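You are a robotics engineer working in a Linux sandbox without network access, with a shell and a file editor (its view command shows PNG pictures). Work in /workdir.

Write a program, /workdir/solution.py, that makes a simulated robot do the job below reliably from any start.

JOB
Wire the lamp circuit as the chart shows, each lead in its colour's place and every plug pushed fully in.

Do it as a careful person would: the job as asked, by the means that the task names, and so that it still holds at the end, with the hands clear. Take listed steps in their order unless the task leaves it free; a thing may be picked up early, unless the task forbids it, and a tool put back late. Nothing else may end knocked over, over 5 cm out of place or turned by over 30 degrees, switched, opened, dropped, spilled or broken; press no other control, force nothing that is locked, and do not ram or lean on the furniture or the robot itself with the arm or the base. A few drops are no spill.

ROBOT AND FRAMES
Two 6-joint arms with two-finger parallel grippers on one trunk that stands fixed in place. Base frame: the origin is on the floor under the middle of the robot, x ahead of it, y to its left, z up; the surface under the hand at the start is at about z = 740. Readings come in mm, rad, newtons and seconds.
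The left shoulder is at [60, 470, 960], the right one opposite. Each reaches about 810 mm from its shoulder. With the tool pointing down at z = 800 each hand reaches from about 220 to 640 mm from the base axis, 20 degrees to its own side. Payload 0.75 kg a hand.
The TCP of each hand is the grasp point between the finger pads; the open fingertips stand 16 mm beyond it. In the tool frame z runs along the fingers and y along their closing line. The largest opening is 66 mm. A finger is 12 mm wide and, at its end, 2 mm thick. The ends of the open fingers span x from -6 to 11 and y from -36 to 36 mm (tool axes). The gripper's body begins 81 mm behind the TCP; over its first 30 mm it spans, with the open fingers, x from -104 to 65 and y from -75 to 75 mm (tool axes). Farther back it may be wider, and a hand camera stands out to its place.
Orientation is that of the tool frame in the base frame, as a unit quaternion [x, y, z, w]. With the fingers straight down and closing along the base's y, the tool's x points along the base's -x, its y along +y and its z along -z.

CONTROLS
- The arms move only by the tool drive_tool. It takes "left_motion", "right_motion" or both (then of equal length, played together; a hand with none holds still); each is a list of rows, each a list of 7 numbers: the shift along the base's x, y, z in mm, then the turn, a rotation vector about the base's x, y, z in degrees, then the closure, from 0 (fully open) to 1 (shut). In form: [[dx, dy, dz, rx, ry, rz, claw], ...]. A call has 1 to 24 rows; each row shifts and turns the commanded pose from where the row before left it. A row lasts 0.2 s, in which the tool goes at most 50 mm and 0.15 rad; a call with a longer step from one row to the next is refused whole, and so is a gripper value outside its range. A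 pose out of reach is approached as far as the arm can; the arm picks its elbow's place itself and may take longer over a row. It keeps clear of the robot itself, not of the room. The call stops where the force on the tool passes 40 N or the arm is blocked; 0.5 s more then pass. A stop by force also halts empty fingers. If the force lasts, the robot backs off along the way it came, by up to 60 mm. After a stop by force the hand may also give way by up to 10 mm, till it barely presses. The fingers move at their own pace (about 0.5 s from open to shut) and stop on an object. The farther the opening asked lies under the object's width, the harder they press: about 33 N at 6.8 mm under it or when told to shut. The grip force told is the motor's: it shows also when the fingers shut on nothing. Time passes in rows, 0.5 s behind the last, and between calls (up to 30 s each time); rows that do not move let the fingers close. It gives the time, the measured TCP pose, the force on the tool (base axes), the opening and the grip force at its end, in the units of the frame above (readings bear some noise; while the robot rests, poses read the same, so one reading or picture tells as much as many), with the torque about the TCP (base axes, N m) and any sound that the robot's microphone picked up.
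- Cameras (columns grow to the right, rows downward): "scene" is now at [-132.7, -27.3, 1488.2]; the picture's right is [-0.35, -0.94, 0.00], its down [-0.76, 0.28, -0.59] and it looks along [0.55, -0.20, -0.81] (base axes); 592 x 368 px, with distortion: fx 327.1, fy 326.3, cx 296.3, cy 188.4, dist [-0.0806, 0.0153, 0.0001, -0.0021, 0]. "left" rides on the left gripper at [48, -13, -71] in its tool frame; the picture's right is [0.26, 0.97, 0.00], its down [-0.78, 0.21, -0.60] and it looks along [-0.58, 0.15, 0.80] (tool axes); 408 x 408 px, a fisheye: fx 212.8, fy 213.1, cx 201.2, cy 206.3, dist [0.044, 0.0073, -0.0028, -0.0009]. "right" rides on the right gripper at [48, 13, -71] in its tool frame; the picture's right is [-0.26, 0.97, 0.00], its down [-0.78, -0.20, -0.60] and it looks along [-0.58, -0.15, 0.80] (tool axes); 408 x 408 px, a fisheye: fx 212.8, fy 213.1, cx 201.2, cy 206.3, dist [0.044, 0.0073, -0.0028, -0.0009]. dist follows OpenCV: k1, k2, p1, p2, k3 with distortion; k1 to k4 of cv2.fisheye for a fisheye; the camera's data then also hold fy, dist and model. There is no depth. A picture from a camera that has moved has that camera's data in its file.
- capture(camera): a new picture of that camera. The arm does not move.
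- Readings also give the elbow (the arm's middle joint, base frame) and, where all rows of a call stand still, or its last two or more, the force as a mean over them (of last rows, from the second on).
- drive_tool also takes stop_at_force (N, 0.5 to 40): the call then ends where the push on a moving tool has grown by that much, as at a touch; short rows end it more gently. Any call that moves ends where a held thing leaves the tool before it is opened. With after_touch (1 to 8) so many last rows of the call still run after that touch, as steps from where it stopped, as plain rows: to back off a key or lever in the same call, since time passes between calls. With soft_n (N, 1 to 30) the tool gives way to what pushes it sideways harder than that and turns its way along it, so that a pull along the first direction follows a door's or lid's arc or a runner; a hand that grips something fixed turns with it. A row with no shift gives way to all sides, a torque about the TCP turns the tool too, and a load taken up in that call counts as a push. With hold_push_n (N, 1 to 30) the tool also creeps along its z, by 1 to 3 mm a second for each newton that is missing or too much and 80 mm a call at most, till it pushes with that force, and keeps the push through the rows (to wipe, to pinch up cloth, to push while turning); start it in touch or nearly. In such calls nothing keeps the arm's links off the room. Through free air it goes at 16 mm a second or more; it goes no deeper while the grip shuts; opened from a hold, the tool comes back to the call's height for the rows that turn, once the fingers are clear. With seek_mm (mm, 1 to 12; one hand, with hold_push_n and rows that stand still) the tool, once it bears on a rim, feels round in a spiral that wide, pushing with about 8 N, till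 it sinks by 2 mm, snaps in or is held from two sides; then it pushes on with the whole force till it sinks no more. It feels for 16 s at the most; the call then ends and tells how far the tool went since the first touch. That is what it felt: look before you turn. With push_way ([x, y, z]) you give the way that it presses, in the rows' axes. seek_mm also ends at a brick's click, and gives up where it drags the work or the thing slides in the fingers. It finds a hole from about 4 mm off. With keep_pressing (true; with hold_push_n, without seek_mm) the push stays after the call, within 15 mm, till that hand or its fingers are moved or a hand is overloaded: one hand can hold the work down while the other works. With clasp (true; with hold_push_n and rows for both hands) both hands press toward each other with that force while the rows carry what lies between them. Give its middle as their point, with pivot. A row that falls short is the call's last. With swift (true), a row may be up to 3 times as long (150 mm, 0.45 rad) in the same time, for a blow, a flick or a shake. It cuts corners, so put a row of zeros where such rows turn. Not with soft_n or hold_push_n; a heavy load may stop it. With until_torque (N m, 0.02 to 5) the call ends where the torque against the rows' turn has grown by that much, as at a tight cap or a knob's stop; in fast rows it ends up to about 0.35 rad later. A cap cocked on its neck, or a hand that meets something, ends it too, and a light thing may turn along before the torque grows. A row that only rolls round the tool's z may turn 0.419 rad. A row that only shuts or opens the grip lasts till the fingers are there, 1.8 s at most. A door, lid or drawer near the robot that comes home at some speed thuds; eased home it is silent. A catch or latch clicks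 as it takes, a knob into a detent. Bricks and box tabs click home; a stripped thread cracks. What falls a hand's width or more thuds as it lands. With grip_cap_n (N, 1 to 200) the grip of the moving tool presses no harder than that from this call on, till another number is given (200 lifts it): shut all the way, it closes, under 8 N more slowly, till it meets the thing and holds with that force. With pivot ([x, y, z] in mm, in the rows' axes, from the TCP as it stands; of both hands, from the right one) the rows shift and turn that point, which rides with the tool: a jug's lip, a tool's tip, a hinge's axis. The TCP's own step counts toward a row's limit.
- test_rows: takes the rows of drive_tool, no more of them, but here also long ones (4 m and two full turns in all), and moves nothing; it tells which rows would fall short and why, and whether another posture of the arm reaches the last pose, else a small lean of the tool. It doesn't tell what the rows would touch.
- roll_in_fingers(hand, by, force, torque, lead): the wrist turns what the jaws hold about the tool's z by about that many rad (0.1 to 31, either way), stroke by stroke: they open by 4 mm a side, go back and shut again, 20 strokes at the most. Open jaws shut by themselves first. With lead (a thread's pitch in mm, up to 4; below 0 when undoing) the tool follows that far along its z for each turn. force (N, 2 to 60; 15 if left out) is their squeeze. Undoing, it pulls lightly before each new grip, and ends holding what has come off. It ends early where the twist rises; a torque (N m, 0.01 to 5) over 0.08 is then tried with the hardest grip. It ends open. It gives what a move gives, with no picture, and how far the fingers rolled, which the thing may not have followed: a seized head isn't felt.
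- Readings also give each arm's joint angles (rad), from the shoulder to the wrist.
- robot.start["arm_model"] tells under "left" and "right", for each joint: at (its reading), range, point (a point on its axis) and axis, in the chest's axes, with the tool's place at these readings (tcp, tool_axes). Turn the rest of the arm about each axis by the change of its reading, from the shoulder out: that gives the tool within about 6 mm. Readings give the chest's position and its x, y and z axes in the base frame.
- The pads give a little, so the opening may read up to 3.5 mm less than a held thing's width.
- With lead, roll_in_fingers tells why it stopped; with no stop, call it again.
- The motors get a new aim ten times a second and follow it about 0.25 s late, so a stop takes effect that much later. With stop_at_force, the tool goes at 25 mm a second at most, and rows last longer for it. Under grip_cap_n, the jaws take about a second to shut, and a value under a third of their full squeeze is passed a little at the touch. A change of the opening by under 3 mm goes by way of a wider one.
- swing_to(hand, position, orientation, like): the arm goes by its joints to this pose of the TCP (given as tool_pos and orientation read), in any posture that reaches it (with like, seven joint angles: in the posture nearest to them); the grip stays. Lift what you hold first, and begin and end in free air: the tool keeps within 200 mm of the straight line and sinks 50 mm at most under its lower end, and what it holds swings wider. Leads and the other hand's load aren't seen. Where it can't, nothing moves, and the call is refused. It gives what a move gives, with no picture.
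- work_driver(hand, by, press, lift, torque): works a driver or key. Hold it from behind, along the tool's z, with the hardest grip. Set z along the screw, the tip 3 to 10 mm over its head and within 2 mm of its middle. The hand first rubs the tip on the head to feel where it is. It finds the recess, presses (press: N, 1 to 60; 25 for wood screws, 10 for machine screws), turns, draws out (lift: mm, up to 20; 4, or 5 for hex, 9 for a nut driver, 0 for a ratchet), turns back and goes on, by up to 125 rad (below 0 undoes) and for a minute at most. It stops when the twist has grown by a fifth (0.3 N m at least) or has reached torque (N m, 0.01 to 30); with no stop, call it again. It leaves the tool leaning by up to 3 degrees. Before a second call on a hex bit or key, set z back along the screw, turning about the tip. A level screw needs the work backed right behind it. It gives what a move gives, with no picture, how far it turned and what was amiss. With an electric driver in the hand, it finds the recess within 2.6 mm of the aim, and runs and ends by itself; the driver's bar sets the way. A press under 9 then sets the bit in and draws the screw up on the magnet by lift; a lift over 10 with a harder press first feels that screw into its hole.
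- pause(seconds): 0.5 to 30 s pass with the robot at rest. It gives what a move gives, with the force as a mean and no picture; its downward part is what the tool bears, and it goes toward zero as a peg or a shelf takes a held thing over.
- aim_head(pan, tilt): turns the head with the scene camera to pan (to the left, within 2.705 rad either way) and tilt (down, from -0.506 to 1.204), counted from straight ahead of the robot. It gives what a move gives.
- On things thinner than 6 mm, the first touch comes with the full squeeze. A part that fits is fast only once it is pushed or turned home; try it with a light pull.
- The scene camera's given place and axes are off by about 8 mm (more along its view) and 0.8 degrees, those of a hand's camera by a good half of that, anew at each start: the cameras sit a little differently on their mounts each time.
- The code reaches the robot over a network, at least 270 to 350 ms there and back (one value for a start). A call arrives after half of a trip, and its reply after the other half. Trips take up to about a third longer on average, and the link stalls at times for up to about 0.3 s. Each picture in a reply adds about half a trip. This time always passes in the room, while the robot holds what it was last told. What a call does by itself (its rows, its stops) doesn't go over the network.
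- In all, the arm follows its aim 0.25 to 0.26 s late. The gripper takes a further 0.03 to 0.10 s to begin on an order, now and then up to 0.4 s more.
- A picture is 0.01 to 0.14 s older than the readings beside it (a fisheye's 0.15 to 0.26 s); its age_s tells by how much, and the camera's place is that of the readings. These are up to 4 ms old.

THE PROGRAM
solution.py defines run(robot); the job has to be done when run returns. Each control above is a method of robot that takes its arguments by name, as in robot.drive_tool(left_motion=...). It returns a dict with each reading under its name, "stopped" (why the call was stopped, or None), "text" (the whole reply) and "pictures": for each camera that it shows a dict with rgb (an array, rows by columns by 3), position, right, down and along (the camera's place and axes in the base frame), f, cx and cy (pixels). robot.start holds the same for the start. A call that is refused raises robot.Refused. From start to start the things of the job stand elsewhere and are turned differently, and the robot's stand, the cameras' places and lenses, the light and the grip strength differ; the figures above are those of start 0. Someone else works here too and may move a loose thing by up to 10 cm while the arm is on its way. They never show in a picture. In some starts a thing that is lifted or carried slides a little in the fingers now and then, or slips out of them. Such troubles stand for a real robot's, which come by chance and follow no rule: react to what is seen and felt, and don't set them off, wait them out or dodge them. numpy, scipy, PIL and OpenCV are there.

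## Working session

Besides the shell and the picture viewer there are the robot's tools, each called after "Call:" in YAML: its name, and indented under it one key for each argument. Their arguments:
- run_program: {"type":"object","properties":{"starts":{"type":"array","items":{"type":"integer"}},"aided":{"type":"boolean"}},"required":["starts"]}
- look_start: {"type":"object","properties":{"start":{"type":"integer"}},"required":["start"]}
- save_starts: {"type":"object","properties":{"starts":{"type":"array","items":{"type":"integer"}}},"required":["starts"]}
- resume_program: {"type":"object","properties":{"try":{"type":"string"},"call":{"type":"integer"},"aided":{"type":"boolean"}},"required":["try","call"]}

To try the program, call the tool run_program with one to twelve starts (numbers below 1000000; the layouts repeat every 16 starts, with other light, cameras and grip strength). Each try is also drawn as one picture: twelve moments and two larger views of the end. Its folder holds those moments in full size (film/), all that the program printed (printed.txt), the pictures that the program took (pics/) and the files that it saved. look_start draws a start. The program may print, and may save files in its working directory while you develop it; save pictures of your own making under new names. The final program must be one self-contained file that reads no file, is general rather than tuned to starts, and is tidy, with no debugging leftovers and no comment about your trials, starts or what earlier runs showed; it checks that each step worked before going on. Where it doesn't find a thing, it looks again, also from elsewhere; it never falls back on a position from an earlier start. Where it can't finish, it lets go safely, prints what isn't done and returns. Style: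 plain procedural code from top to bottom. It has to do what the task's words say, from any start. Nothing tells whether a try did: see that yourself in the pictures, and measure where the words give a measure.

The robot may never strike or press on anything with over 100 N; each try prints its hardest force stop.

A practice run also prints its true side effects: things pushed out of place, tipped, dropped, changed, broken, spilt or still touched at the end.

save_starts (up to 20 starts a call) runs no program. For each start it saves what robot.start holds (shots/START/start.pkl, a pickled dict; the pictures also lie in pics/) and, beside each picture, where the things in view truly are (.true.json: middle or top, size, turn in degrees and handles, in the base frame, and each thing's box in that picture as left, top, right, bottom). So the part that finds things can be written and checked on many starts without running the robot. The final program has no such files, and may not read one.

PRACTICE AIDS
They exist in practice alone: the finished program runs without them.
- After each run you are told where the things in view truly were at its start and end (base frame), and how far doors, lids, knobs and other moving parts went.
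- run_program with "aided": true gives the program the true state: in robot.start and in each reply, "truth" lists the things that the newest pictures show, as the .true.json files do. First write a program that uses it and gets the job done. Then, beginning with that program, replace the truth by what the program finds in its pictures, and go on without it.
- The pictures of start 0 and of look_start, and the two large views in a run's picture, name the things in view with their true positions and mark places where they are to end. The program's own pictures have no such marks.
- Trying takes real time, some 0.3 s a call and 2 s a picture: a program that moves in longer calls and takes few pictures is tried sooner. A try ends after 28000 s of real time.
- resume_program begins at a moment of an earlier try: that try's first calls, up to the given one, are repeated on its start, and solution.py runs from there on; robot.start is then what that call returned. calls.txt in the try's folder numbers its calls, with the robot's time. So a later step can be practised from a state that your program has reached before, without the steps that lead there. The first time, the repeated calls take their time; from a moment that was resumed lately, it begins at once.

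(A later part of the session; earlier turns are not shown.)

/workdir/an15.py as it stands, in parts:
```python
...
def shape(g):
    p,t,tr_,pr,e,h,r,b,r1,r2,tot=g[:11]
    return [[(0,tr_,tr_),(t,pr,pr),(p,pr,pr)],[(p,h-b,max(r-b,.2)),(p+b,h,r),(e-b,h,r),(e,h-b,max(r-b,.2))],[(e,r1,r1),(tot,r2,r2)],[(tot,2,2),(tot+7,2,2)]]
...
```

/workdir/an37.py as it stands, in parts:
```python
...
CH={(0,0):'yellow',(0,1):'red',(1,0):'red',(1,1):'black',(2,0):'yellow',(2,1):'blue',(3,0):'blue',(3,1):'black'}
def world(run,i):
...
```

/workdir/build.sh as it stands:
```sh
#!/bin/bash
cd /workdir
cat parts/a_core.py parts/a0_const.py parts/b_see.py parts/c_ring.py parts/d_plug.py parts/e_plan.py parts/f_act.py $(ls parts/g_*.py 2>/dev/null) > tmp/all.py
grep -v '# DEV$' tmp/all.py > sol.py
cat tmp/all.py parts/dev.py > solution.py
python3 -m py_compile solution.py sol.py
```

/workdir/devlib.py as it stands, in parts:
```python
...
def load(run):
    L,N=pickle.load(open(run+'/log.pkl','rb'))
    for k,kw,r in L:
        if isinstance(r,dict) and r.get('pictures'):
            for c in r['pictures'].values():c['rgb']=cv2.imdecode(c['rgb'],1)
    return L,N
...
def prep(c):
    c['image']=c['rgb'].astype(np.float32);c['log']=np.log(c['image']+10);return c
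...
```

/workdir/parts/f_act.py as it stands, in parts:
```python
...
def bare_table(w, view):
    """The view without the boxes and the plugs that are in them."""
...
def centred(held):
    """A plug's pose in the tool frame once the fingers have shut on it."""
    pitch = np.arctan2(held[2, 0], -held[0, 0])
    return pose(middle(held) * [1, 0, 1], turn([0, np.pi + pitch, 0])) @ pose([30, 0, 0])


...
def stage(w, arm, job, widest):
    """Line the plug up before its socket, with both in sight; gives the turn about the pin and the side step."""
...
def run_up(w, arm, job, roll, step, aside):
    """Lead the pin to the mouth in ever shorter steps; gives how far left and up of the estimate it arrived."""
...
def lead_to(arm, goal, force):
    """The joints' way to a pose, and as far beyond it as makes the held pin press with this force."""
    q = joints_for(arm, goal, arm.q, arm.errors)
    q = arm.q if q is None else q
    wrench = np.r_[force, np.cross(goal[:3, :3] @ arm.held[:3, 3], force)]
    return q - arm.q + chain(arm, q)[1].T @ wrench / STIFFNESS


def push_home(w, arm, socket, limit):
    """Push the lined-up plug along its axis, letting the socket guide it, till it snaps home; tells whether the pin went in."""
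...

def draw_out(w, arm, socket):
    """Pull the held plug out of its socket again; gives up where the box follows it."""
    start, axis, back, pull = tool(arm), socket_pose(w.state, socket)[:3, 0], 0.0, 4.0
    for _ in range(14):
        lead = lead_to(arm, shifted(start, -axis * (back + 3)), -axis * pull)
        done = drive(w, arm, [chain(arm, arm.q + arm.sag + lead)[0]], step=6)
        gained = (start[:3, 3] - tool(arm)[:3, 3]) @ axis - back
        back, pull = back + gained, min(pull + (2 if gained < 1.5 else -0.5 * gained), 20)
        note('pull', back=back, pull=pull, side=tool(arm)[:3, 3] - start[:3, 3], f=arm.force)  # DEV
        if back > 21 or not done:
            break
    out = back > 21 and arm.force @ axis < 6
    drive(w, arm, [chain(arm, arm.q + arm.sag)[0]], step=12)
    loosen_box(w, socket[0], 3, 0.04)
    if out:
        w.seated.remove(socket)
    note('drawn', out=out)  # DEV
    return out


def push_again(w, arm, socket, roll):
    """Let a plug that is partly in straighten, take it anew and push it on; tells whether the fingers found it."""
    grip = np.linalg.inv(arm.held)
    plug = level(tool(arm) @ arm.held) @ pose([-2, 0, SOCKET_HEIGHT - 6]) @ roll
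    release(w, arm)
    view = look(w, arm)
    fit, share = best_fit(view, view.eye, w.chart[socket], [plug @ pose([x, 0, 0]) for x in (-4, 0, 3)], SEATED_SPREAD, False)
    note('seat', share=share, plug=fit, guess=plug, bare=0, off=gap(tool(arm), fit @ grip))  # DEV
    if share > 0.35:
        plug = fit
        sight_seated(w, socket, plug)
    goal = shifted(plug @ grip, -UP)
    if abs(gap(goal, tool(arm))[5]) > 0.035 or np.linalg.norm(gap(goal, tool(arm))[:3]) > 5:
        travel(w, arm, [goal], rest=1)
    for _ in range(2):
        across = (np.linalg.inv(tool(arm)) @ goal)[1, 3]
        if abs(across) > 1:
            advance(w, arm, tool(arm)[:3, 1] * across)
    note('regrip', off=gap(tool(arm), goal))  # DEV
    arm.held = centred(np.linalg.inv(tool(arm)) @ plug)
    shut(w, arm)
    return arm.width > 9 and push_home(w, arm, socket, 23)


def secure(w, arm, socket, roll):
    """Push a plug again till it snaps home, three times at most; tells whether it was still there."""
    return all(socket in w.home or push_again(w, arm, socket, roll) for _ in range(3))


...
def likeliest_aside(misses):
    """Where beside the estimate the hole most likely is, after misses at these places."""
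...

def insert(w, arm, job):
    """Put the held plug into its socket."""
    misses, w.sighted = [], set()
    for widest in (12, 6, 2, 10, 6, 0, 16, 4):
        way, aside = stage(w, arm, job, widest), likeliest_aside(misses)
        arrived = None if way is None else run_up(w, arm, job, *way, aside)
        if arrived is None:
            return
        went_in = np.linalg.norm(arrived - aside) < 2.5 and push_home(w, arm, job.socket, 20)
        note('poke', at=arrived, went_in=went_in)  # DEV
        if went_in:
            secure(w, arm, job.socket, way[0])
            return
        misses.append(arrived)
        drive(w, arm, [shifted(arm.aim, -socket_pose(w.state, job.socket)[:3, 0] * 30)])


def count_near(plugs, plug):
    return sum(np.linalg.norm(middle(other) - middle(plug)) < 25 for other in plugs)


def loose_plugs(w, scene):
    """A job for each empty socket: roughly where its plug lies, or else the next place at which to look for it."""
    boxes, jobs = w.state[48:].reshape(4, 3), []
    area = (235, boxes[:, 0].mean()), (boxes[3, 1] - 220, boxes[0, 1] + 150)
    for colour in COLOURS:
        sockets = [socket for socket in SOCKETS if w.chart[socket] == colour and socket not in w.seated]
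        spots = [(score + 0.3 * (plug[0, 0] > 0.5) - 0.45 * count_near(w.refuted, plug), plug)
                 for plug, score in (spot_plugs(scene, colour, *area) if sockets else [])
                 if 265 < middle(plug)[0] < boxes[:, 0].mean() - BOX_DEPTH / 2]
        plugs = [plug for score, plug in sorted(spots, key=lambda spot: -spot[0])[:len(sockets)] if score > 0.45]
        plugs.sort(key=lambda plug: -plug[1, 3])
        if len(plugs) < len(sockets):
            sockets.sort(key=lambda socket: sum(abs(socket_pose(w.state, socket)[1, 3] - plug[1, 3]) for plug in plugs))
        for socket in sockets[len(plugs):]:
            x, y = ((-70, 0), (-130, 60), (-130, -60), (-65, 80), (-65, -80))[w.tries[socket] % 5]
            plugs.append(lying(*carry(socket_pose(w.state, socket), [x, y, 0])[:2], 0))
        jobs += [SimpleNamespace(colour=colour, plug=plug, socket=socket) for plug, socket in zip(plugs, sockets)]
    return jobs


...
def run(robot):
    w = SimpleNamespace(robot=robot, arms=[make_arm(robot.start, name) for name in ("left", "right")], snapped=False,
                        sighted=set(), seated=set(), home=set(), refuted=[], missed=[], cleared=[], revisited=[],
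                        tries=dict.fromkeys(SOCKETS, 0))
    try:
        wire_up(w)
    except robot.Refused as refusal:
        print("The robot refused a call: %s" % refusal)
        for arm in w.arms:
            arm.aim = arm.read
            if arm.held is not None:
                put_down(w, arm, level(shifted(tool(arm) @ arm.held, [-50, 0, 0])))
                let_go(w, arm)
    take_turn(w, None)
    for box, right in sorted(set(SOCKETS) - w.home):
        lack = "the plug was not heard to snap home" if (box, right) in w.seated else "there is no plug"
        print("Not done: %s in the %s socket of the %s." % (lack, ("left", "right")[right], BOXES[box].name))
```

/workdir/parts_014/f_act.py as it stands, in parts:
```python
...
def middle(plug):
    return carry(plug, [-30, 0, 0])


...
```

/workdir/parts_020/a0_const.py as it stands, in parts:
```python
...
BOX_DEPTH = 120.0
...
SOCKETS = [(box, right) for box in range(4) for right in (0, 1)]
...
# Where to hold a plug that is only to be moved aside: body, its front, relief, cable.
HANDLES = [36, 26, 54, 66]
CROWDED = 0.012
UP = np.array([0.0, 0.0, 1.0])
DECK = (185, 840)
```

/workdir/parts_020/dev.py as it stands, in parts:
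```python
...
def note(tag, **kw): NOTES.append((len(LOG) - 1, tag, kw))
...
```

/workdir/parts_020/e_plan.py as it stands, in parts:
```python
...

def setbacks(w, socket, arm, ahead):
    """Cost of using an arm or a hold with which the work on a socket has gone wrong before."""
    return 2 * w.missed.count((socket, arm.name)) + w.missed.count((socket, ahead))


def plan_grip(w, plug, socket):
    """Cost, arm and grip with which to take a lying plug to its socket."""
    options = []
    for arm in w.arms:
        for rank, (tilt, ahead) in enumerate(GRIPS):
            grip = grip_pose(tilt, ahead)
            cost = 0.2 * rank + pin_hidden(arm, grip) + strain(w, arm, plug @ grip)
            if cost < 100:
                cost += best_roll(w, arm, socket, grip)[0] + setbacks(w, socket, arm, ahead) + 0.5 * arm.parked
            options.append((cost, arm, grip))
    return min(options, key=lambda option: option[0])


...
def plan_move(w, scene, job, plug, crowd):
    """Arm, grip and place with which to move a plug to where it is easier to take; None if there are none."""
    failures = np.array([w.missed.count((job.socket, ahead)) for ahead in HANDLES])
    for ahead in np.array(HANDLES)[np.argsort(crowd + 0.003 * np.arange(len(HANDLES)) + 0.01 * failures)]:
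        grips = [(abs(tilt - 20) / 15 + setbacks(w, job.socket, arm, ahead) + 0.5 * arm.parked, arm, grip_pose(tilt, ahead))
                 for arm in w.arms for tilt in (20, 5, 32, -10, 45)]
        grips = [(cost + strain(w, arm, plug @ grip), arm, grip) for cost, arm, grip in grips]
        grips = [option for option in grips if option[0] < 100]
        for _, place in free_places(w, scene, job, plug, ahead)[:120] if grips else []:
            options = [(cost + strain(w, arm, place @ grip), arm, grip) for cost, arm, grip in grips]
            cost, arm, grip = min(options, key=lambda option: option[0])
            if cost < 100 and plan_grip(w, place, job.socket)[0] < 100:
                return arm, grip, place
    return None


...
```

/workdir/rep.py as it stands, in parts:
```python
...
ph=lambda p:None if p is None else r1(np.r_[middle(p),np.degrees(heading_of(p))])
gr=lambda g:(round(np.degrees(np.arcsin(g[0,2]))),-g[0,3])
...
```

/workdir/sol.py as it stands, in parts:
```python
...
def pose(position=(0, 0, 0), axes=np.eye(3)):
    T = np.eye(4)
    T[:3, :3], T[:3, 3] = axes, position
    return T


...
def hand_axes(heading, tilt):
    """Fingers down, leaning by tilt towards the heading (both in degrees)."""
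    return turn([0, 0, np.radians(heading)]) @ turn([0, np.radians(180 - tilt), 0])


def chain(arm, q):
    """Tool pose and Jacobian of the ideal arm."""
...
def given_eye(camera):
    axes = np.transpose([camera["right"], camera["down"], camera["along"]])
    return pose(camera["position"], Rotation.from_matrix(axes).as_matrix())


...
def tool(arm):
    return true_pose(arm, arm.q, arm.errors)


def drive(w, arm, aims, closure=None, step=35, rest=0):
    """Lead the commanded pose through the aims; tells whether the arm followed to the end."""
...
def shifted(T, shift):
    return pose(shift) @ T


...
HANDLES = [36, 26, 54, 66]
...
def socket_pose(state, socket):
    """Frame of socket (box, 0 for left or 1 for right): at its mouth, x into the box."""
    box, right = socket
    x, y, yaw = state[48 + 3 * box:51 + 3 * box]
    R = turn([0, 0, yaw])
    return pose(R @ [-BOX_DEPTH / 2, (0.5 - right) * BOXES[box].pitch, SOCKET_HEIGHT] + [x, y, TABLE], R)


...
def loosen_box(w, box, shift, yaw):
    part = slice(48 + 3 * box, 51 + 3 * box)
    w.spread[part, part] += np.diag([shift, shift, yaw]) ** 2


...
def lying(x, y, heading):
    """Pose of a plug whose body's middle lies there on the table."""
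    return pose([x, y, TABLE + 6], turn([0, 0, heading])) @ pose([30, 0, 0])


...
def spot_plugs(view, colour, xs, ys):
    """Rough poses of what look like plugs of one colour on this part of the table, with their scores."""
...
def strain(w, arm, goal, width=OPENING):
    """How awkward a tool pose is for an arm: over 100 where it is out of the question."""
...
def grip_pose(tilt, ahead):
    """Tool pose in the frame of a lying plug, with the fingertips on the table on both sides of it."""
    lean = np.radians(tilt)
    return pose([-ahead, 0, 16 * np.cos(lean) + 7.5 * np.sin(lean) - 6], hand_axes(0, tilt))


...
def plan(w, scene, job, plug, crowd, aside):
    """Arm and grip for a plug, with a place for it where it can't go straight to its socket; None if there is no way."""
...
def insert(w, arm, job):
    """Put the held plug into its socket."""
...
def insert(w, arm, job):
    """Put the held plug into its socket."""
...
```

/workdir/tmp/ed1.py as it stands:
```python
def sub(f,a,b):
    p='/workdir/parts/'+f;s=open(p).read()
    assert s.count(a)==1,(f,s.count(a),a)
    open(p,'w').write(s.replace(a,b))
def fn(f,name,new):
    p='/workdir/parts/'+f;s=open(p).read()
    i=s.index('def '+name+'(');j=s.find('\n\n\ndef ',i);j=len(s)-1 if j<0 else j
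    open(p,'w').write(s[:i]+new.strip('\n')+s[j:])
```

View /workdir/tmp/a.png

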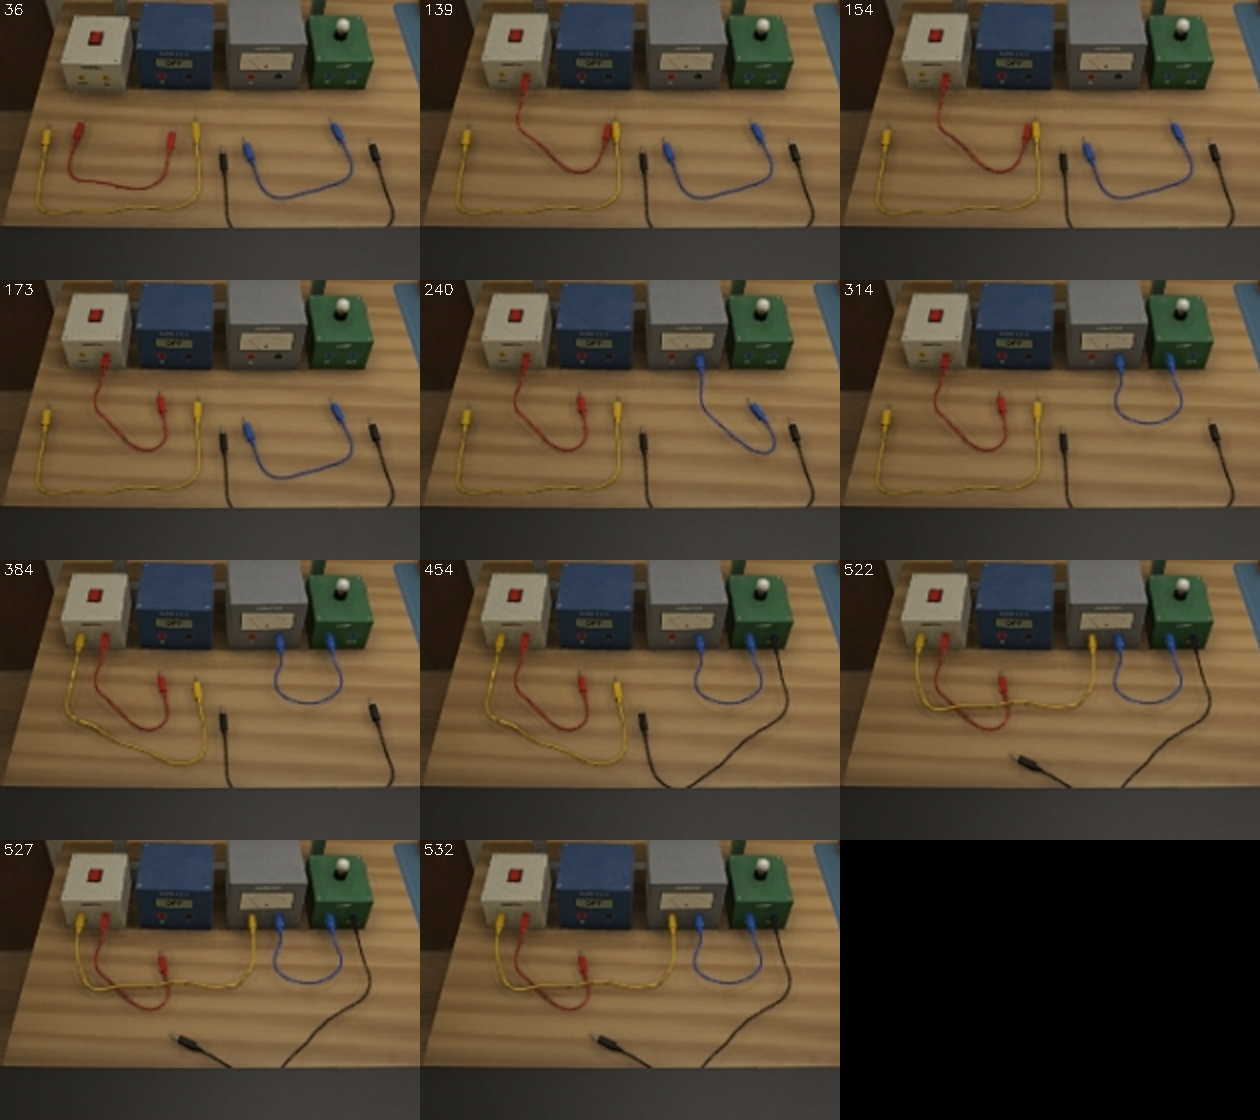

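```bash
cd /workdir && rm parts/g_exp.py && ./build.sh; cat an37.py 2>/dev/null || cat tmp/an37.py; python3 rep.py 024_start132 8 9 11 12 13 | cut -c1-160; cat parts/b_see.py
```

```text
from rep import *
CH={(0,0):'yellow',(0,1):'red',(1,0):'red',(1,1):'black',(2,0):'yellow',(2,1):'blue',(3,0):'blue',(3,1):'black'}
def world(run,i):
    L,N=load('runs/'+run);k=[k for j,t,k in N if j<=i and t=='survey'][-1];si=[j for j,t,k in N if j<=i and t=='survey'][-1]
    arms=[make_arm(L[0][2],n) for n in('left','right')]
    w=SimpleNamespace(state=k['state'].copy(),arms=arms,seated=k['seated'],missed=[],chart=CH,refuted=[],tries=dict.fromkeys(SOCKETS,0),cleared=[])
    for a,f in zip(arms,(0,24)):
        a.errors=w.state[f:f+24];a.mount=[k for j,t,k in N if t=='look' and k['arm']==a.name][0]['mount']
    cam=prep(L[si][2]['pictures']['scene'])
    scene=bare_table(w,SimpleNamespace(camera=cam,eye=shifted(given_eye(cam),np.r_[k['offset'],0]),mask=np.ones(cam['image'].shape[:2],np.float32)))
    return L,N,w,scene
if __name__=='__main__':
    L,N,w,scene=world('016_start9',146)
    job=SimpleNamespace(colour='blue',socket=(2,1),plug=lying(280.2,72.7,.06))
    for c,p in free_places(w,scene,job,job.plug,36)[:8]:print(round(c,2),ph(p),plan_grip(w,p,job.socket)[0])
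    for a in w.arms:
        for t in GRIPS:print(a.name,t,best_roll(w,a,(2,1),grip_pose(*t))[0],pin_hidden(a,grip_pose(*t)))
    print(plan_move(w,scene,job,job.plug,np.zeros(4)))
== 8 522 black (1, 1) False [414.6, 32.7, 746.0, 0.0]
 aim left ((20, np.float64(36.0)), None)
  look 524 [(1, 0), (1, 1)] [484.6, 31.0] 
 hover None []
  result 524 {'result': 'no way'}
 survey 527 [4.3, 1.9, -2.5, 0.5, 1.4, -0.5, -1.4, -3.3]
== 9 527 black (1, 1) False [356.2, 94.3, 746.0, 0.0]
 aim left ((20, np.float64(36.0)), None)
  look 529 [(1, 0)] [484.6, 30.9] 
 hover None []
  result 529 {'result': 'no way'}
 survey 532 [4.3, 1.9, -2.5, 0.5, 1.4, -0.5, -1.4, -3.3]
== 11 598 black (1, 1) True [354.7, -27.0, 746.0, 0.0]
 aim left ((20, np.float64(36.0)), [322.7, 29.0, 746.0, 0.0])
  look 600 [(1, 1)] [486.7, 30.9] 
 hover None []
  result 600 {'result': 'no way'}
 survey 603 [4.3, 4.5, -4.1, -0.1, 1.5, 0.1, -1.5, -2.7]
== 12 603 black (1, 1) False [422.0, 111.1, 746.0, 0.0]
 aim left ((20, np.float64(36.0)), None)
  look 605 [] [486.7, 30.9] 
 hover None []
  result 605 {'result': 'no way'}
 survey 608 [4.3, 4.5, -4.1, -0.1, 1.5, 0.1, -1.5, -2.7]
== 13 608 black (1, 1) False [421.4, -48.9, 746.0, 0.0]
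 aim right ((25, np.float64(35.0)), None)
  look 610 [] [486.7, 30.9] 
 hover None []
  result 610 {'result': 'no way'}
 survey 613 [4.3, 4.5, -4.1, -0.1, 1.5, 0.1, -1.5, -2.7]


def project(camera, points):
    """Pixels of points given in the camera's axes."""
    x, y, z = np.moveaxis(points, -1, 0)
    k = camera["dist"]
    if camera["model"] == "fisheye":
        r = np.hypot(x, y) + 1e-9
        t = np.arctan2(r, z)
        s = t * np.polyval([k[3], k[2], k[1], k[0], 1], t * t) / r
        u, v = x * s, y * s
    else:
        a, b = x / z, y / z
        r2 = a * a + b * b
        s = np.polyval([k[4], k[1], k[0], 1], r2)
        u = a * s + 2 * k[2] * a * b + k[3] * (r2 + 2 * a * a)
        v = b * s + k[2] * (r2 + 2 * b * b) + 2 * k[3] * a * b
    return np.stack([camera["f"] * u + camera["cx"], camera["fy"] * v + camera["cy"]], -1)


def pixels(camera, eye, points):
    return project(camera, (points - eye[:3, 3]) @ eye[:3, :3])


def sample(image, uv):
    uv = uv.astype(np.float32)
    return cv2.remap(image, uv[..., 0], uv[..., 1], cv2.INTER_LINEAR)


def picture(w, name):
    camera = dict(w.robot.capture(camera=name)["pictures"][name])
    camera["image"] = camera["rgb"].astype(np.float32)
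    camera["log"] = np.log(camera["image"] + 10)
    return camera


def table_grid(xs, ys, z):
    x, y = np.meshgrid(xs, ys, indexing="ij")
    return np.stack([x, y, np.full(x.shape, z)], -1)


def find_boxes(camera):
    """Middles of the boxes, from the colours of their lids in a scene picture; None if one is missing."""
    eye = given_eye(camera)
    wood = np.median(sample(camera["log"], pixels(camera, eye, BARE_WOOD)), (0, 1))
    middles = []
    for box in BOXES:
        grid = table_grid(np.arange(300, 780, 2), np.arange(-600, 600, 2), TABLE + box.height)
        d = sample(camera["log"], pixels(camera, eye, grid)) - wood - np.float32(box.lid)
        light = d.mean(2, keepdims=True)
        like = np.exp(-((d - light) ** 2).sum(2) / 0.1 ** 2 - (light[..., 0] / 0.22) ** 2)
        across = box.width // 2 | 1
        inner, outer = cv2.blur(like, (across, 61)), cv2.blur(like, (across + 16, 77))
        score = 2 * inner - outer * (across + 16) * 77 / (across * 61)
        best = np.unravel_index(score.argmax(), score.shape)
        if score[best] < 0.3:
            return None
        middles.append(grid[best][:2])
    return np.array(middles)


def read_chart(camera, middles):
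    """The colour for each socket, from the eight wires that leave the terminals on the chart; None if unclear."""
    x, y = middles.mean(0)
    ys, zs = np.meshgrid(y - np.arange(-245, 245, 1.5), TABLE + np.arange(120, 420, 2))
    chart = sample(camera["log"], pixels(camera, given_eye(camera), np.stack([0 * ys + x + 85, ys, zs], -1)))
    paper = cv2.morphologyEx(chart, cv2.MORPH_CLOSE, np.ones((1, 15), np.uint8))
    white = paper.min(2) > np.median(paper.min(2)) - 0.25
    ink = cv2.blur(paper - chart, (5, 3))
    upright = cv2.erode(ink.max(2) * white, np.ones((3, 1), np.uint8))
    inks = np.array([INKS[colour] / np.linalg.norm(INKS[colour]) for colour in COLOURS])
    readings = []
    for row, line in zip(ink, upright):
        colours = tuple(COLOURS[(inks @ row[i]).argmax()] for i in find_peaks(line, prominence=0.3, distance=12)[0])
        if sorted(colours) == sorted(COLOURS * 2):
            readings.append(colours)
    best = max(readings, key=readings.count, default=None)
    return dict(zip(SOCKETS, best)) if readings.count(best) >= 3 else None


def finger_point(width, side, depth, front, outer):
    """A point on one of a finger's long edges, so far behind its end, in the tool frame."""
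    x = -(2.1 + 0.354 * depth) if front else 7.5 + 0.197 * depth
    y = 1.59 + 0.435 * depth if outer else 0.09 + 0.092 * depth
    return np.array([x, side * (width / 2 + y), 16 - depth])


def finger_outline(width, mount):
    """Points on the fingers' outline, its direction there, and points inside it."""
    points, ways, insides = [], [], []
    for side in (1, -1):
        edges = [((2, False, True), (22, False, True), 14)]
        if side * mount[1, 3] < width / 2:
            edges += [((2, True, False), (32, True, False), 14), ((0, True, False), (0, False, False), 5)]
        else:
            edges += [((2, False, False), (22, False, False), 14)]
        for a, b, n in edges:
            a, b = finger_point(width, side, *a), finger_point(width, side, *b)
            points += list(np.linspace(a, b, n))
            ways += [(b - a) / np.linalg.norm(b - a)] * n
            insides += [[1.8, side * (width / 2 + 2.5), 6]] * n
    return np.array(points), np.array(ways), np.array(insides)


def outline_pixels(camera, eye, outline):
    """Pixels of an outline and its outward normals there."""
    points, ways, insides = outline
    uv = pixels(camera, eye, points)
    normals = (pixels(camera, eye, points + ways) - uv)[:, ::-1] * [-1, 1]
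    normals /= np.linalg.norm(normals, axis=1)[:, None]
    return uv, normals * np.sign(((uv - pixels(camera, eye, insides)) * normals).sum(1))[:, None]


def trace_edges(image, uv, normals, reach, least):
    """The steepest rise of the image along each normal, and whether it is a clear one."""
    along = np.arange(-reach - 2, reach + 2.01, 0.25)
    profile = sample(image, uv[:, None] + along[None, :, None] * normals[:, None])
    slope = gaussian_filter1d(profile, 3, axis=1, order=1) * 4
    i, j = np.arange(len(uv)), slope[:, 8:-8].argmax(1) + 8
    a, b, c = slope[i, j - 1], slope[i, j], slope[i, j + 1]
    clear = (b >= a) & (b >= c) & (b > least)
    shift = along[j] + 0.125 * (a - c) / np.minimum(a - 2 * b + c, -1e-6)
    return uv + normals * (shift * clear)[:, None], clear


def robust(e):
    return np.sign(e) * np.sqrt(np.log1p(e * e))


def mount_guesses(nominal, views):
    """A few distinct shifts of the hand camera that put the fingers' outline between dark and light."""
    span = np.arange(-14, 14.1, 0.8)
    shifts = np.stack(np.meshgrid(span, span, np.arange(-20, 20.1, 2)), -1).reshape(-1, 3) @ nominal[:3, :3].T
    scores, guesses = np.zeros(len(shifts)), []
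    for camera, width in views:
        outline = finger_outline(width, nominal)
        across = 2 * outline_pixels(camera, nominal, outline)[1]
        uv = pixels(camera, nominal, outline[0] - shifts[:, None])
        light = cv2.GaussianBlur(camera["log"].mean(2), (0, 0), 1)
        scores += np.minimum(sample(light, uv + across) - sample(light, uv - across), 0.8).mean(1)
    for _ in range(4):
        guesses.append(shifts[scores.argmax()])
        scores[np.linalg.norm(shifts - guesses[-1], axis=1) < 5] = -np.inf
    return guesses


def fit_mount(nominal, views, shift):
    """The hand camera's place on the tool, from the fingers in (picture, opening) views, and the share that fits."""
    def mount(v):
        return pose(nominal[:3, 3] + v[:3], turn(v[3:]) @ nominal[:3, :3])

    def misfit(v):
        return np.concatenate([((pixels(c, mount(v), p) - e) * n).sum(1) for c, p, e, n in found])

    v = np.r_[shift, 0, 0, 0]
    for reach in (4, 3, 2):
        found, count = [], 0
        for camera, width in views:
            outline = finger_outline(width, mount(v))
            uv, normals = outline_pixels(camera, mount(v), outline)
            edge, clear = trace_edges(camera["image"].mean(2), uv, normals, reach, 6)
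            found.append((camera, outline[0][clear], edge[clear], normals[clear]))
            count += len(uv)
        v = least_squares(lambda v: np.r_[robust(misfit(v) / 0.5), v[:3] / 6, v[3:] / 0.006], v, x_scale="jac").x
    return mount(v), (np.abs(misfit(v)) < 0.5).sum() / count


def cover(mask, camera, eye, corners):
    """Blank what a convex body with these corners hides."""
    corners = np.asarray(corners, float)
    lines = corners[:, None, None] + np.linspace(0, 1, 7)[:, None] * (corners[None] - corners[:, None])[:, :, None]
    for line in pixels(camera, eye, lines):
        hull = cv2.convexHull(np.round(line.reshape(-1, 2) * 8).astype(np.int32))
        cv2.fillConvexPoly(mask, hull, 0, shift=3)


def free_view(camera, mount, width):
    """1 where the hand camera sees past the gripper."""
    rows, columns = camera["image"].shape[:2]
    mask = np.zeros((rows, columns), np.uint8)
    cv2.circle(mask, (int(camera["cx"]), int(camera["cy"])), 232, 1, -1)
    for side in (1, -1):
        for depths, bulge in (((0, 45), 0), ((45, 70), 45), ((70, 95), 60)):
            corners = [finger_point(width, side, d, front, outer) + np.array([0, side, 0]) * bulge * outer * (d > 45)
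                       for d in depths for front in (True, False) for outer in (True, False)]
            cover(mask, camera, mount, corners)
    mask[rows - 25:] = 0
    return cv2.erode(mask, np.ones((5, 5), np.uint8), borderValue=0).astype(np.float32)
```

```bash
cd /workdir && cat > tmp/an41.py <<'E'
import sys; sys.path.insert(0,'/workdir')
from an37 import *
import time
L,N,w,scene=world('024_start132',600)
boxes=w.state[48:].reshape(4,3)
for x0 in (235,200):
    print([(ph(p),round(float(s),2)) for p,s in spot_plugs(scene,'black',(x0,boxes[:,0].mean()),(-460,350))])
scene.jobs=[]
job=SimpleNamespace(colour='black',socket=(1,1),plug=lying(260,30,np.radians(61)))
t=time.time();r=plan(w,scene,job,job.plug,np.zeros(4),False);print(r and (r[0].name,gr(r[1]),ph(r[2])),time.time()-t)
for x in (225,240,255,270,290):
    for y in (-250,-100,30,200):
        out=[]
        for h in range(-150,181,30):
            p=lying(x,y,np.radians(h))
            best=min((strain(w,a,p@grip_pose(t,ah)),a.name[0],t,ah) for a in w.arms for t in (20,5,32,-10,45) for ah in HANDLES)
            out.append('%4d'%h if best[0]<100 else '   .')
        print(x,'%4d'%y,' '.join(out))
E
python3 tmp/an41.py
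```

```text
[([251.5, 30.5, 746.0, 60.0], 1.28), ([530.5, -26.5, 746.0, 0.0], 1.19), ([491.5, 135.5, 746.0, -180.0], 0.67), ([532.0, 318.5, 746.0, 0.0], 0.64)]
[([251.0, 29.0, 746.0, 60.0], 1.28), ([204.5, 329.0, 746.0, 90.0], 1.26), ([530.0, -26.5, 746.0, 0.0], 1.2), ([204.5, 233.0, 746.0, -90.0], 0.95), ([204.5, 195.5, 746.0, -90.0], 0.94), ([204.5, 159.5, 746.0, -90.0], 0.86), ([204.5, 123.5, 746.0, -90.0], 0.75), ([492.5, 135.5, 746.0, -180.0], 0.68), ([531.5, 318.5, 746.0, 0.0], 0.63)]
None 0.17535090446472168
225 -250    .    .    .    .    .    0    .    .    .  120    .    .
225 -100    . -120    .    .    .    0    .    .    .  120    .    .
225   30    . -120    .    .    .    0    .    .    .  120    .    .
225  200    . -120    .    .    .    0    .    .    .    .    .    .
240 -250    .    .    .    .    .    0    .    .    .  120    .    .
240 -100    . -120    .    .    .    0    .    .    .  120    .    .
240   30    . -120    .    .    .    0    .    .    .  120    .    .
240  200    . -120    .    .    .    0    .    .    .    .    .    .
255 -250    . -120    .    .  -30    0   30    .    .  120    .    .
255 -100    . -120    .    .  -30    0   30    .    .  120    .    .
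255   30    . -120    .    .  -30    0   30    .    .  120    .    .
255  200    . -120    .    .  -30    0   30    .    .    .    .    .
270 -250    . -120  -90  -60  -30    0   30   60   90  120    .    .
270 -100    . -120  -90  -60  -30    0   30   60   90  120    .    .
270   30    . -120  -90  -60  -30    0   30   60   90  120    .    .
270  200    . -120  -90  -60  -30    0   30   60   90  120    .    .
290 -250    . -120  -90  -60  -30    0   30   60   90  120    .    .
290 -100    . -120  -90  -60  -30    0   30   60   90  120    .    .
290   30    . -120  -90  -60  -30    0   30   60   90  120    .    .
290  200    . -120  -90  -60  -30    0   30   60   90  120    .    .
```

```bash
cd /workdir && cat > tmp/ed61.py <<'E'
from ed1 import *
fn('e_plan.py','grip_pose','''def grip_pose(tilt, ahead, skew=0):
    """Tool pose in the frame of a lying plug, with the fingertips on the table on both sides of it."""
    lean = np.radians(tilt)
    return pose([-ahead, 0, 16 * np.cos(lean) + max(7.5 * np.sin(lean), 0) - 6], hand_axes(skew, tilt))
''')
sub('e_plan.py','''        grips = [(abs(tilt - 20) / 15 + setbacks(w, job.socket, arm, ahead) + 0.5 * arm.parked, arm, grip_pose(tilt, ahead))
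                 for arm in w.arms for tilt in (20, 5, 32, -10, 45)]
        grips = [(cost + strain(w, arm, plug @ grip), arm, grip) for cost, arm, grip in grips]
''','''        grips = [(abs(tilt - 20) / 15 + abs(skew) / 10, arm, grip_pose(tilt, ahead, skew))
                 for arm in w.arms for tilt, skew in STANCES]
        grips = [(cost + setbacks(w, job.socket, arm, ahead) + strain(w, arm, plug @ grip), arm, grip) for cost, arm, grip in grips]
''')
sub('e_plan.py','''    """Cost of using an arm or a hold with which the work on a socket has gone wrong before."""
    return 2 * w.missed.count((socket, arm.name)) + w.missed.count((socket, ahead))''','''    """Cost of using an arm that is parked, or an arm or a hold with which the work on a socket has gone wrong."""
    return 0.5 * arm.parked + 2 * w.missed.count((socket, arm.name)) + w.missed.count((socket, ahead))''')
sub('e_plan.py','setbacks(w, socket, arm, ahead) + 0.5 * arm.parked','setbacks(w, socket, arm, ahead)')
sub('a0_const.py','''HANDLES = [36, 26, 54, 66]
''','''HANDLES = [36, 26, 54, 66]
# The hand's tilt for that, and its turn against the plug.
STANCES = [(20, 0), (5, 0), (32, 0), (-10, 0), (45, 0), (-25, 0), (0, 30), (0, -30)]
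''')
sub('f_act.py','''        spots = [(score + 0.3 * (plug[0, 0] > 0.5) - 0.45 * count_near(w.refuted, plug), plug)
                 for plug, score in (spot_plugs(scene, colour, *area) if sockets else [])
                 if 265 < middle(plug)[0] < boxes[:, 0].mean() - BOX_DEPTH / 2]
''','''        spots = [(score + 0.3 * (plug[0, 0] > 0.5) - 0.4 * (middle(plug)[0] < 265) - 0.45 * count_near(w.refuted, plug), plug)
                 for plug, score in (spot_plugs(scene, colour, *area) if sockets else [])
                 if middle(plug)[0] < boxes[:, 0].mean() - BOX_DEPTH / 2]
''')
sub('f_act.py','area = (235,','area = (222,')
E
cd tmp && python3 ed61.py && cd .. && ./build.sh && sed -i 's/p@grip_pose(t,ah)),a.name\[0\],t,ah) for a in w.arms for t in (20,5,32,-10,45)/p@grip_pose(t,ah,sk)),a.name[0],t,ah) for a in w.arms for t,sk in STANCES/' tmp/an41.py && python3 tmp/an41.py; cat > tmp/an42.py <<'E'
# loose_plugs with the new filter against the jobs found before, over all surveys
import sys,os; sys.path.insert(0,'/workdir')
from an37 import *
n=0
for run in sorted(os.listdir('runs')):
    if run[:3] not in ('019','020'): continue
    L,N=load('runs/'+run)
    for si,t,k in N:
        if t!='survey':continue
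        cam=prep(L[si][2]['pictures']['scene'])
        w=SimpleNamespace(state=k['state'].copy(),seated=k['seated'],chart=CH,refuted=[],tries=dict.fromkeys(SOCKETS,0))
        scene=bare_table(w,SimpleNamespace(camera=cam,eye=shifted(given_eye(cam),np.r_[k['offset'],0]),mask=np.ones(cam['image'].shape[:2],np.float32)))
        for j in loose_plugs(w,scene):
            n+=1
            if middle(j.plug)[0]<268: print(run,si,j.colour,ph(j.plug))
print(n)
E
python3 tmp/an42.py
```

```text
[([251.5, 30.5, 746.0, 60.0], 1.28), ([530.5, -26.5, 746.0, 0.0], 1.19), ([491.5, 135.5, 746.0, -180.0], 0.67), ([532.0, 318.5, 746.0, 0.0], 0.64)]
[([251.0, 29.0, 746.0, 60.0], 1.28), ([204.5, 329.0, 746.0, 90.0], 1.26), ([530.0, -26.5, 746.0, 0.0], 1.2), ([204.5, 233.0, 746.0, -90.0], 0.95), ([204.5, 195.5, 746.0, -90.0], 0.94), ([204.5, 159.5, 746.0, -90.0], 0.86), ([204.5, 123.5, 746.0, -90.0], 0.75), ([492.5, 135.5, 746.0, -180.0], 0.68), ([531.5, 318.5, 746.0, 0.0], 0.63)]
('left', (-25, np.float64(36.0)), [300.0, 30.0, 746.0, 0.0]) 1.9657068252563477
225 -250    .    .    .    .  -30    0   30    .    .  120    .    .
225 -100    . -120    .    .  -30    0   30    .    .  120    .    .
225   30    . -120    .    .  -30    0   30    .    .  120    .    .
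225  200    . -120    .    .  -30    0   30    .    .    .    .    .
240 -250    .    .    .  -60  -30    0   30   60    .  120    .    .
240 -100    . -120    .  -60  -30    0   30   60    .  120    .    .
240   30    . -120    .  -60  -30    0   30   60    .  120    .    .
240  200    . -120    .  -60  -30    0   30   60    .    .    .    .
255 -250 -150 -120    .  -60  -30    0   30   60    .  120  150    .
255 -100    . -120    .  -60  -30    0   30   60    .  120  150    .
255   30 -150 -120    .  -60  -30    0   30   60    .  120  150    .
255  200 -150 -120    .  -60  -30    0   30   60    .  120    .    .
270 -250 -150 -120  -90  -60  -30    0   30   60   90  120  150    .
270 -100    . -120  -90  -60  -30    0   30   60   90  120  150    .
270   30 -150 -120  -90  -60  -30    0   30   60   90  120  150    .
270  200 -150 -120  -90  -60  -30    0   30   60   90  120    .    .
290 -250 -150 -120  -90  -60  -30    0   30   60   90  120  150    .
290 -100    . -120  -90  -60  -30    0   30   60   90  120  150    .
290   30 -150 -120  -90  -60  -30    0   30   60   90  120  150    .
290  200 -150 -120  -90  -60  -30    0   30   60   90  120  150    .
1049
```

```bash
cd /workdir && cat > tmp/ed62.py <<'E'
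from ed1 import *
fn('f_act.py','draw_out','''def draw_out(w, arm, socket, friction):
    """Pull the held plug out of its socket again; gives up where more than the arm's friction holds it back to the end."""
    start, axis, back, pull = tool(arm), socket_pose(w.state, socket)[:3, 0], 0.0, 4.0
    for _ in range(14):
        lead = lead_to(arm, shifted(start, -axis * (back + 3)), -axis * pull)
        done = drive(w, arm, [chain(arm, arm.q + arm.sag + lead)[0]], step=6)
        gained = (start[:3, 3] - tool(arm)[:3, 3]) @ axis - back
        back, pull = back + gained, min(pull + (2 if gained < 1.5 else -0.5 * gained), 20)
        note('pull', back=back, pull=pull, side=tool(arm)[:3, 3] - start[:3, 3], f=arm.force)  # DEV
        if back > 21 or not done:
            break
    if back > 21 and arm.force @ axis < friction + 2.5:
        w.seated.remove(socket)
    drive(w, arm, [chain(arm, arm.q + arm.sag)[0]], step=12)
    loosen_box(w, socket[0], 3, 0.04)
    w.drawn.append(socket)
    note('drawn', out=socket not in w.seated, friction=friction)  # DEV
    return socket not in w.seated
''')
fn('f_act.py','insert','''def insert(w, arm, job):
    """Put the held plug into its socket; where it won't snap home, draw it out and begin anew."""
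    socket, misses, w.sighted = job.socket, [], set()
    for widest in (12, 6, 2, 10, 6, 0, 16, 4):
        way, aside = stage(w, arm, job, widest), likeliest_aside(misses)
        arrived = None if way is None else run_up(w, arm, job, *way, aside)
        if arrived is None:
            return
        friction = max(-arm.force[0], 4)
        went_in = np.linalg.norm(arrived - aside) < 2.5 and push_home(w, arm, socket, 20)
        note('poke', at=arrived, went_in=went_in)  # DEV
        if not went_in:
            misses.append(arrived)
            drive(w, arm, [shifted(arm.aim, -socket_pose(w.state, socket)[:3, 0] * 30)])
        elif not secure(w, arm, socket, way[0]) or socket in w.home or w.drawn.count(socket) > 1:
            return
        elif not draw_out(w, arm, socket, friction):
            secure(w, arm, socket, way[0])
            return
''')
sub('f_act.py','''till it snaps home, three times at most; tells whether it was still there."""
    return all(socket in w.home or push_again(w, arm, socket, roll) for _ in range(3))''','''till it snaps home, twice at most; tells whether it was still there."""
    return all(socket in w.home or push_again(w, arm, socket, roll) for _ in range(2))''')
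sub('f_act.py','    arm.held = centred(np.linalg.inv(tool(arm)) @ plug)\n','    arm.held = arm.taken = centred(np.linalg.inv(tool(arm)) @ plug)\n')
sub('f_act.py','''cleared=[], revisited=[],
                        tries''','''cleared=[], drawn=[],
                        revisited=[], tries''')
E
cd tmp && python3 ed62.py && cd .. && ./build.sh && cat res.py
```

```text
from rep import *
for run in sys.argv[1:]:
    try:L,N=pickle.load(open('runs/'+run+'/log.pkl','rb'))
    except Exception as e:print(run,e);continue
    n=-1;out=[];mv=0;x=''
    for i,t,k in N:
        if t=='plan':n+=1;p=(n,i,k['colour'],k['socket']);pk=0;arm='-';seat=0;asd='*'*k['aside']
        if t=='aim':arm=k['arm'][0]
        if t=='poke':pk+=1
        if t=='survey':mv=max(mv,np.linalg.norm(k['moved'],axis=1).max())
        if t=='seat':seat+=1
        if t in('dropped','refused','retaken'):x+=' [%s@%d]'%(t,i)
        if t=='shut' and k.get('overlaid'):x+=' [overlaid]'
        if t=='result':
            tt=truetip(L,i,*p[2:]);g='' if tt is None or k['result'] not in('in','short','back','back?') or 16.5-tt[0][0]<1.1 else ' gap%.0f'%(16.5-tt[0][0])
            out.append('%d:%d %s%d%d%s%s %s%s%s%s%s'%(p[0],p[1],p[2][:3],*p[3],arm,asd,k['result'],'(%d)'%pk if pk>1 else '','+'*seat,g,x));x=''
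    print(run,len(L),'mv%.0f'%mv,'snaps',sum('heard' in r and 'snap' in r['heard'] for m,kw,r in L if isinstance(r,dict)),{r['heard'] for m,kw,r in L if isinstance(r,dict) and 'heard' in r}-{'snap'} or '',' | '.join(out),x)
```

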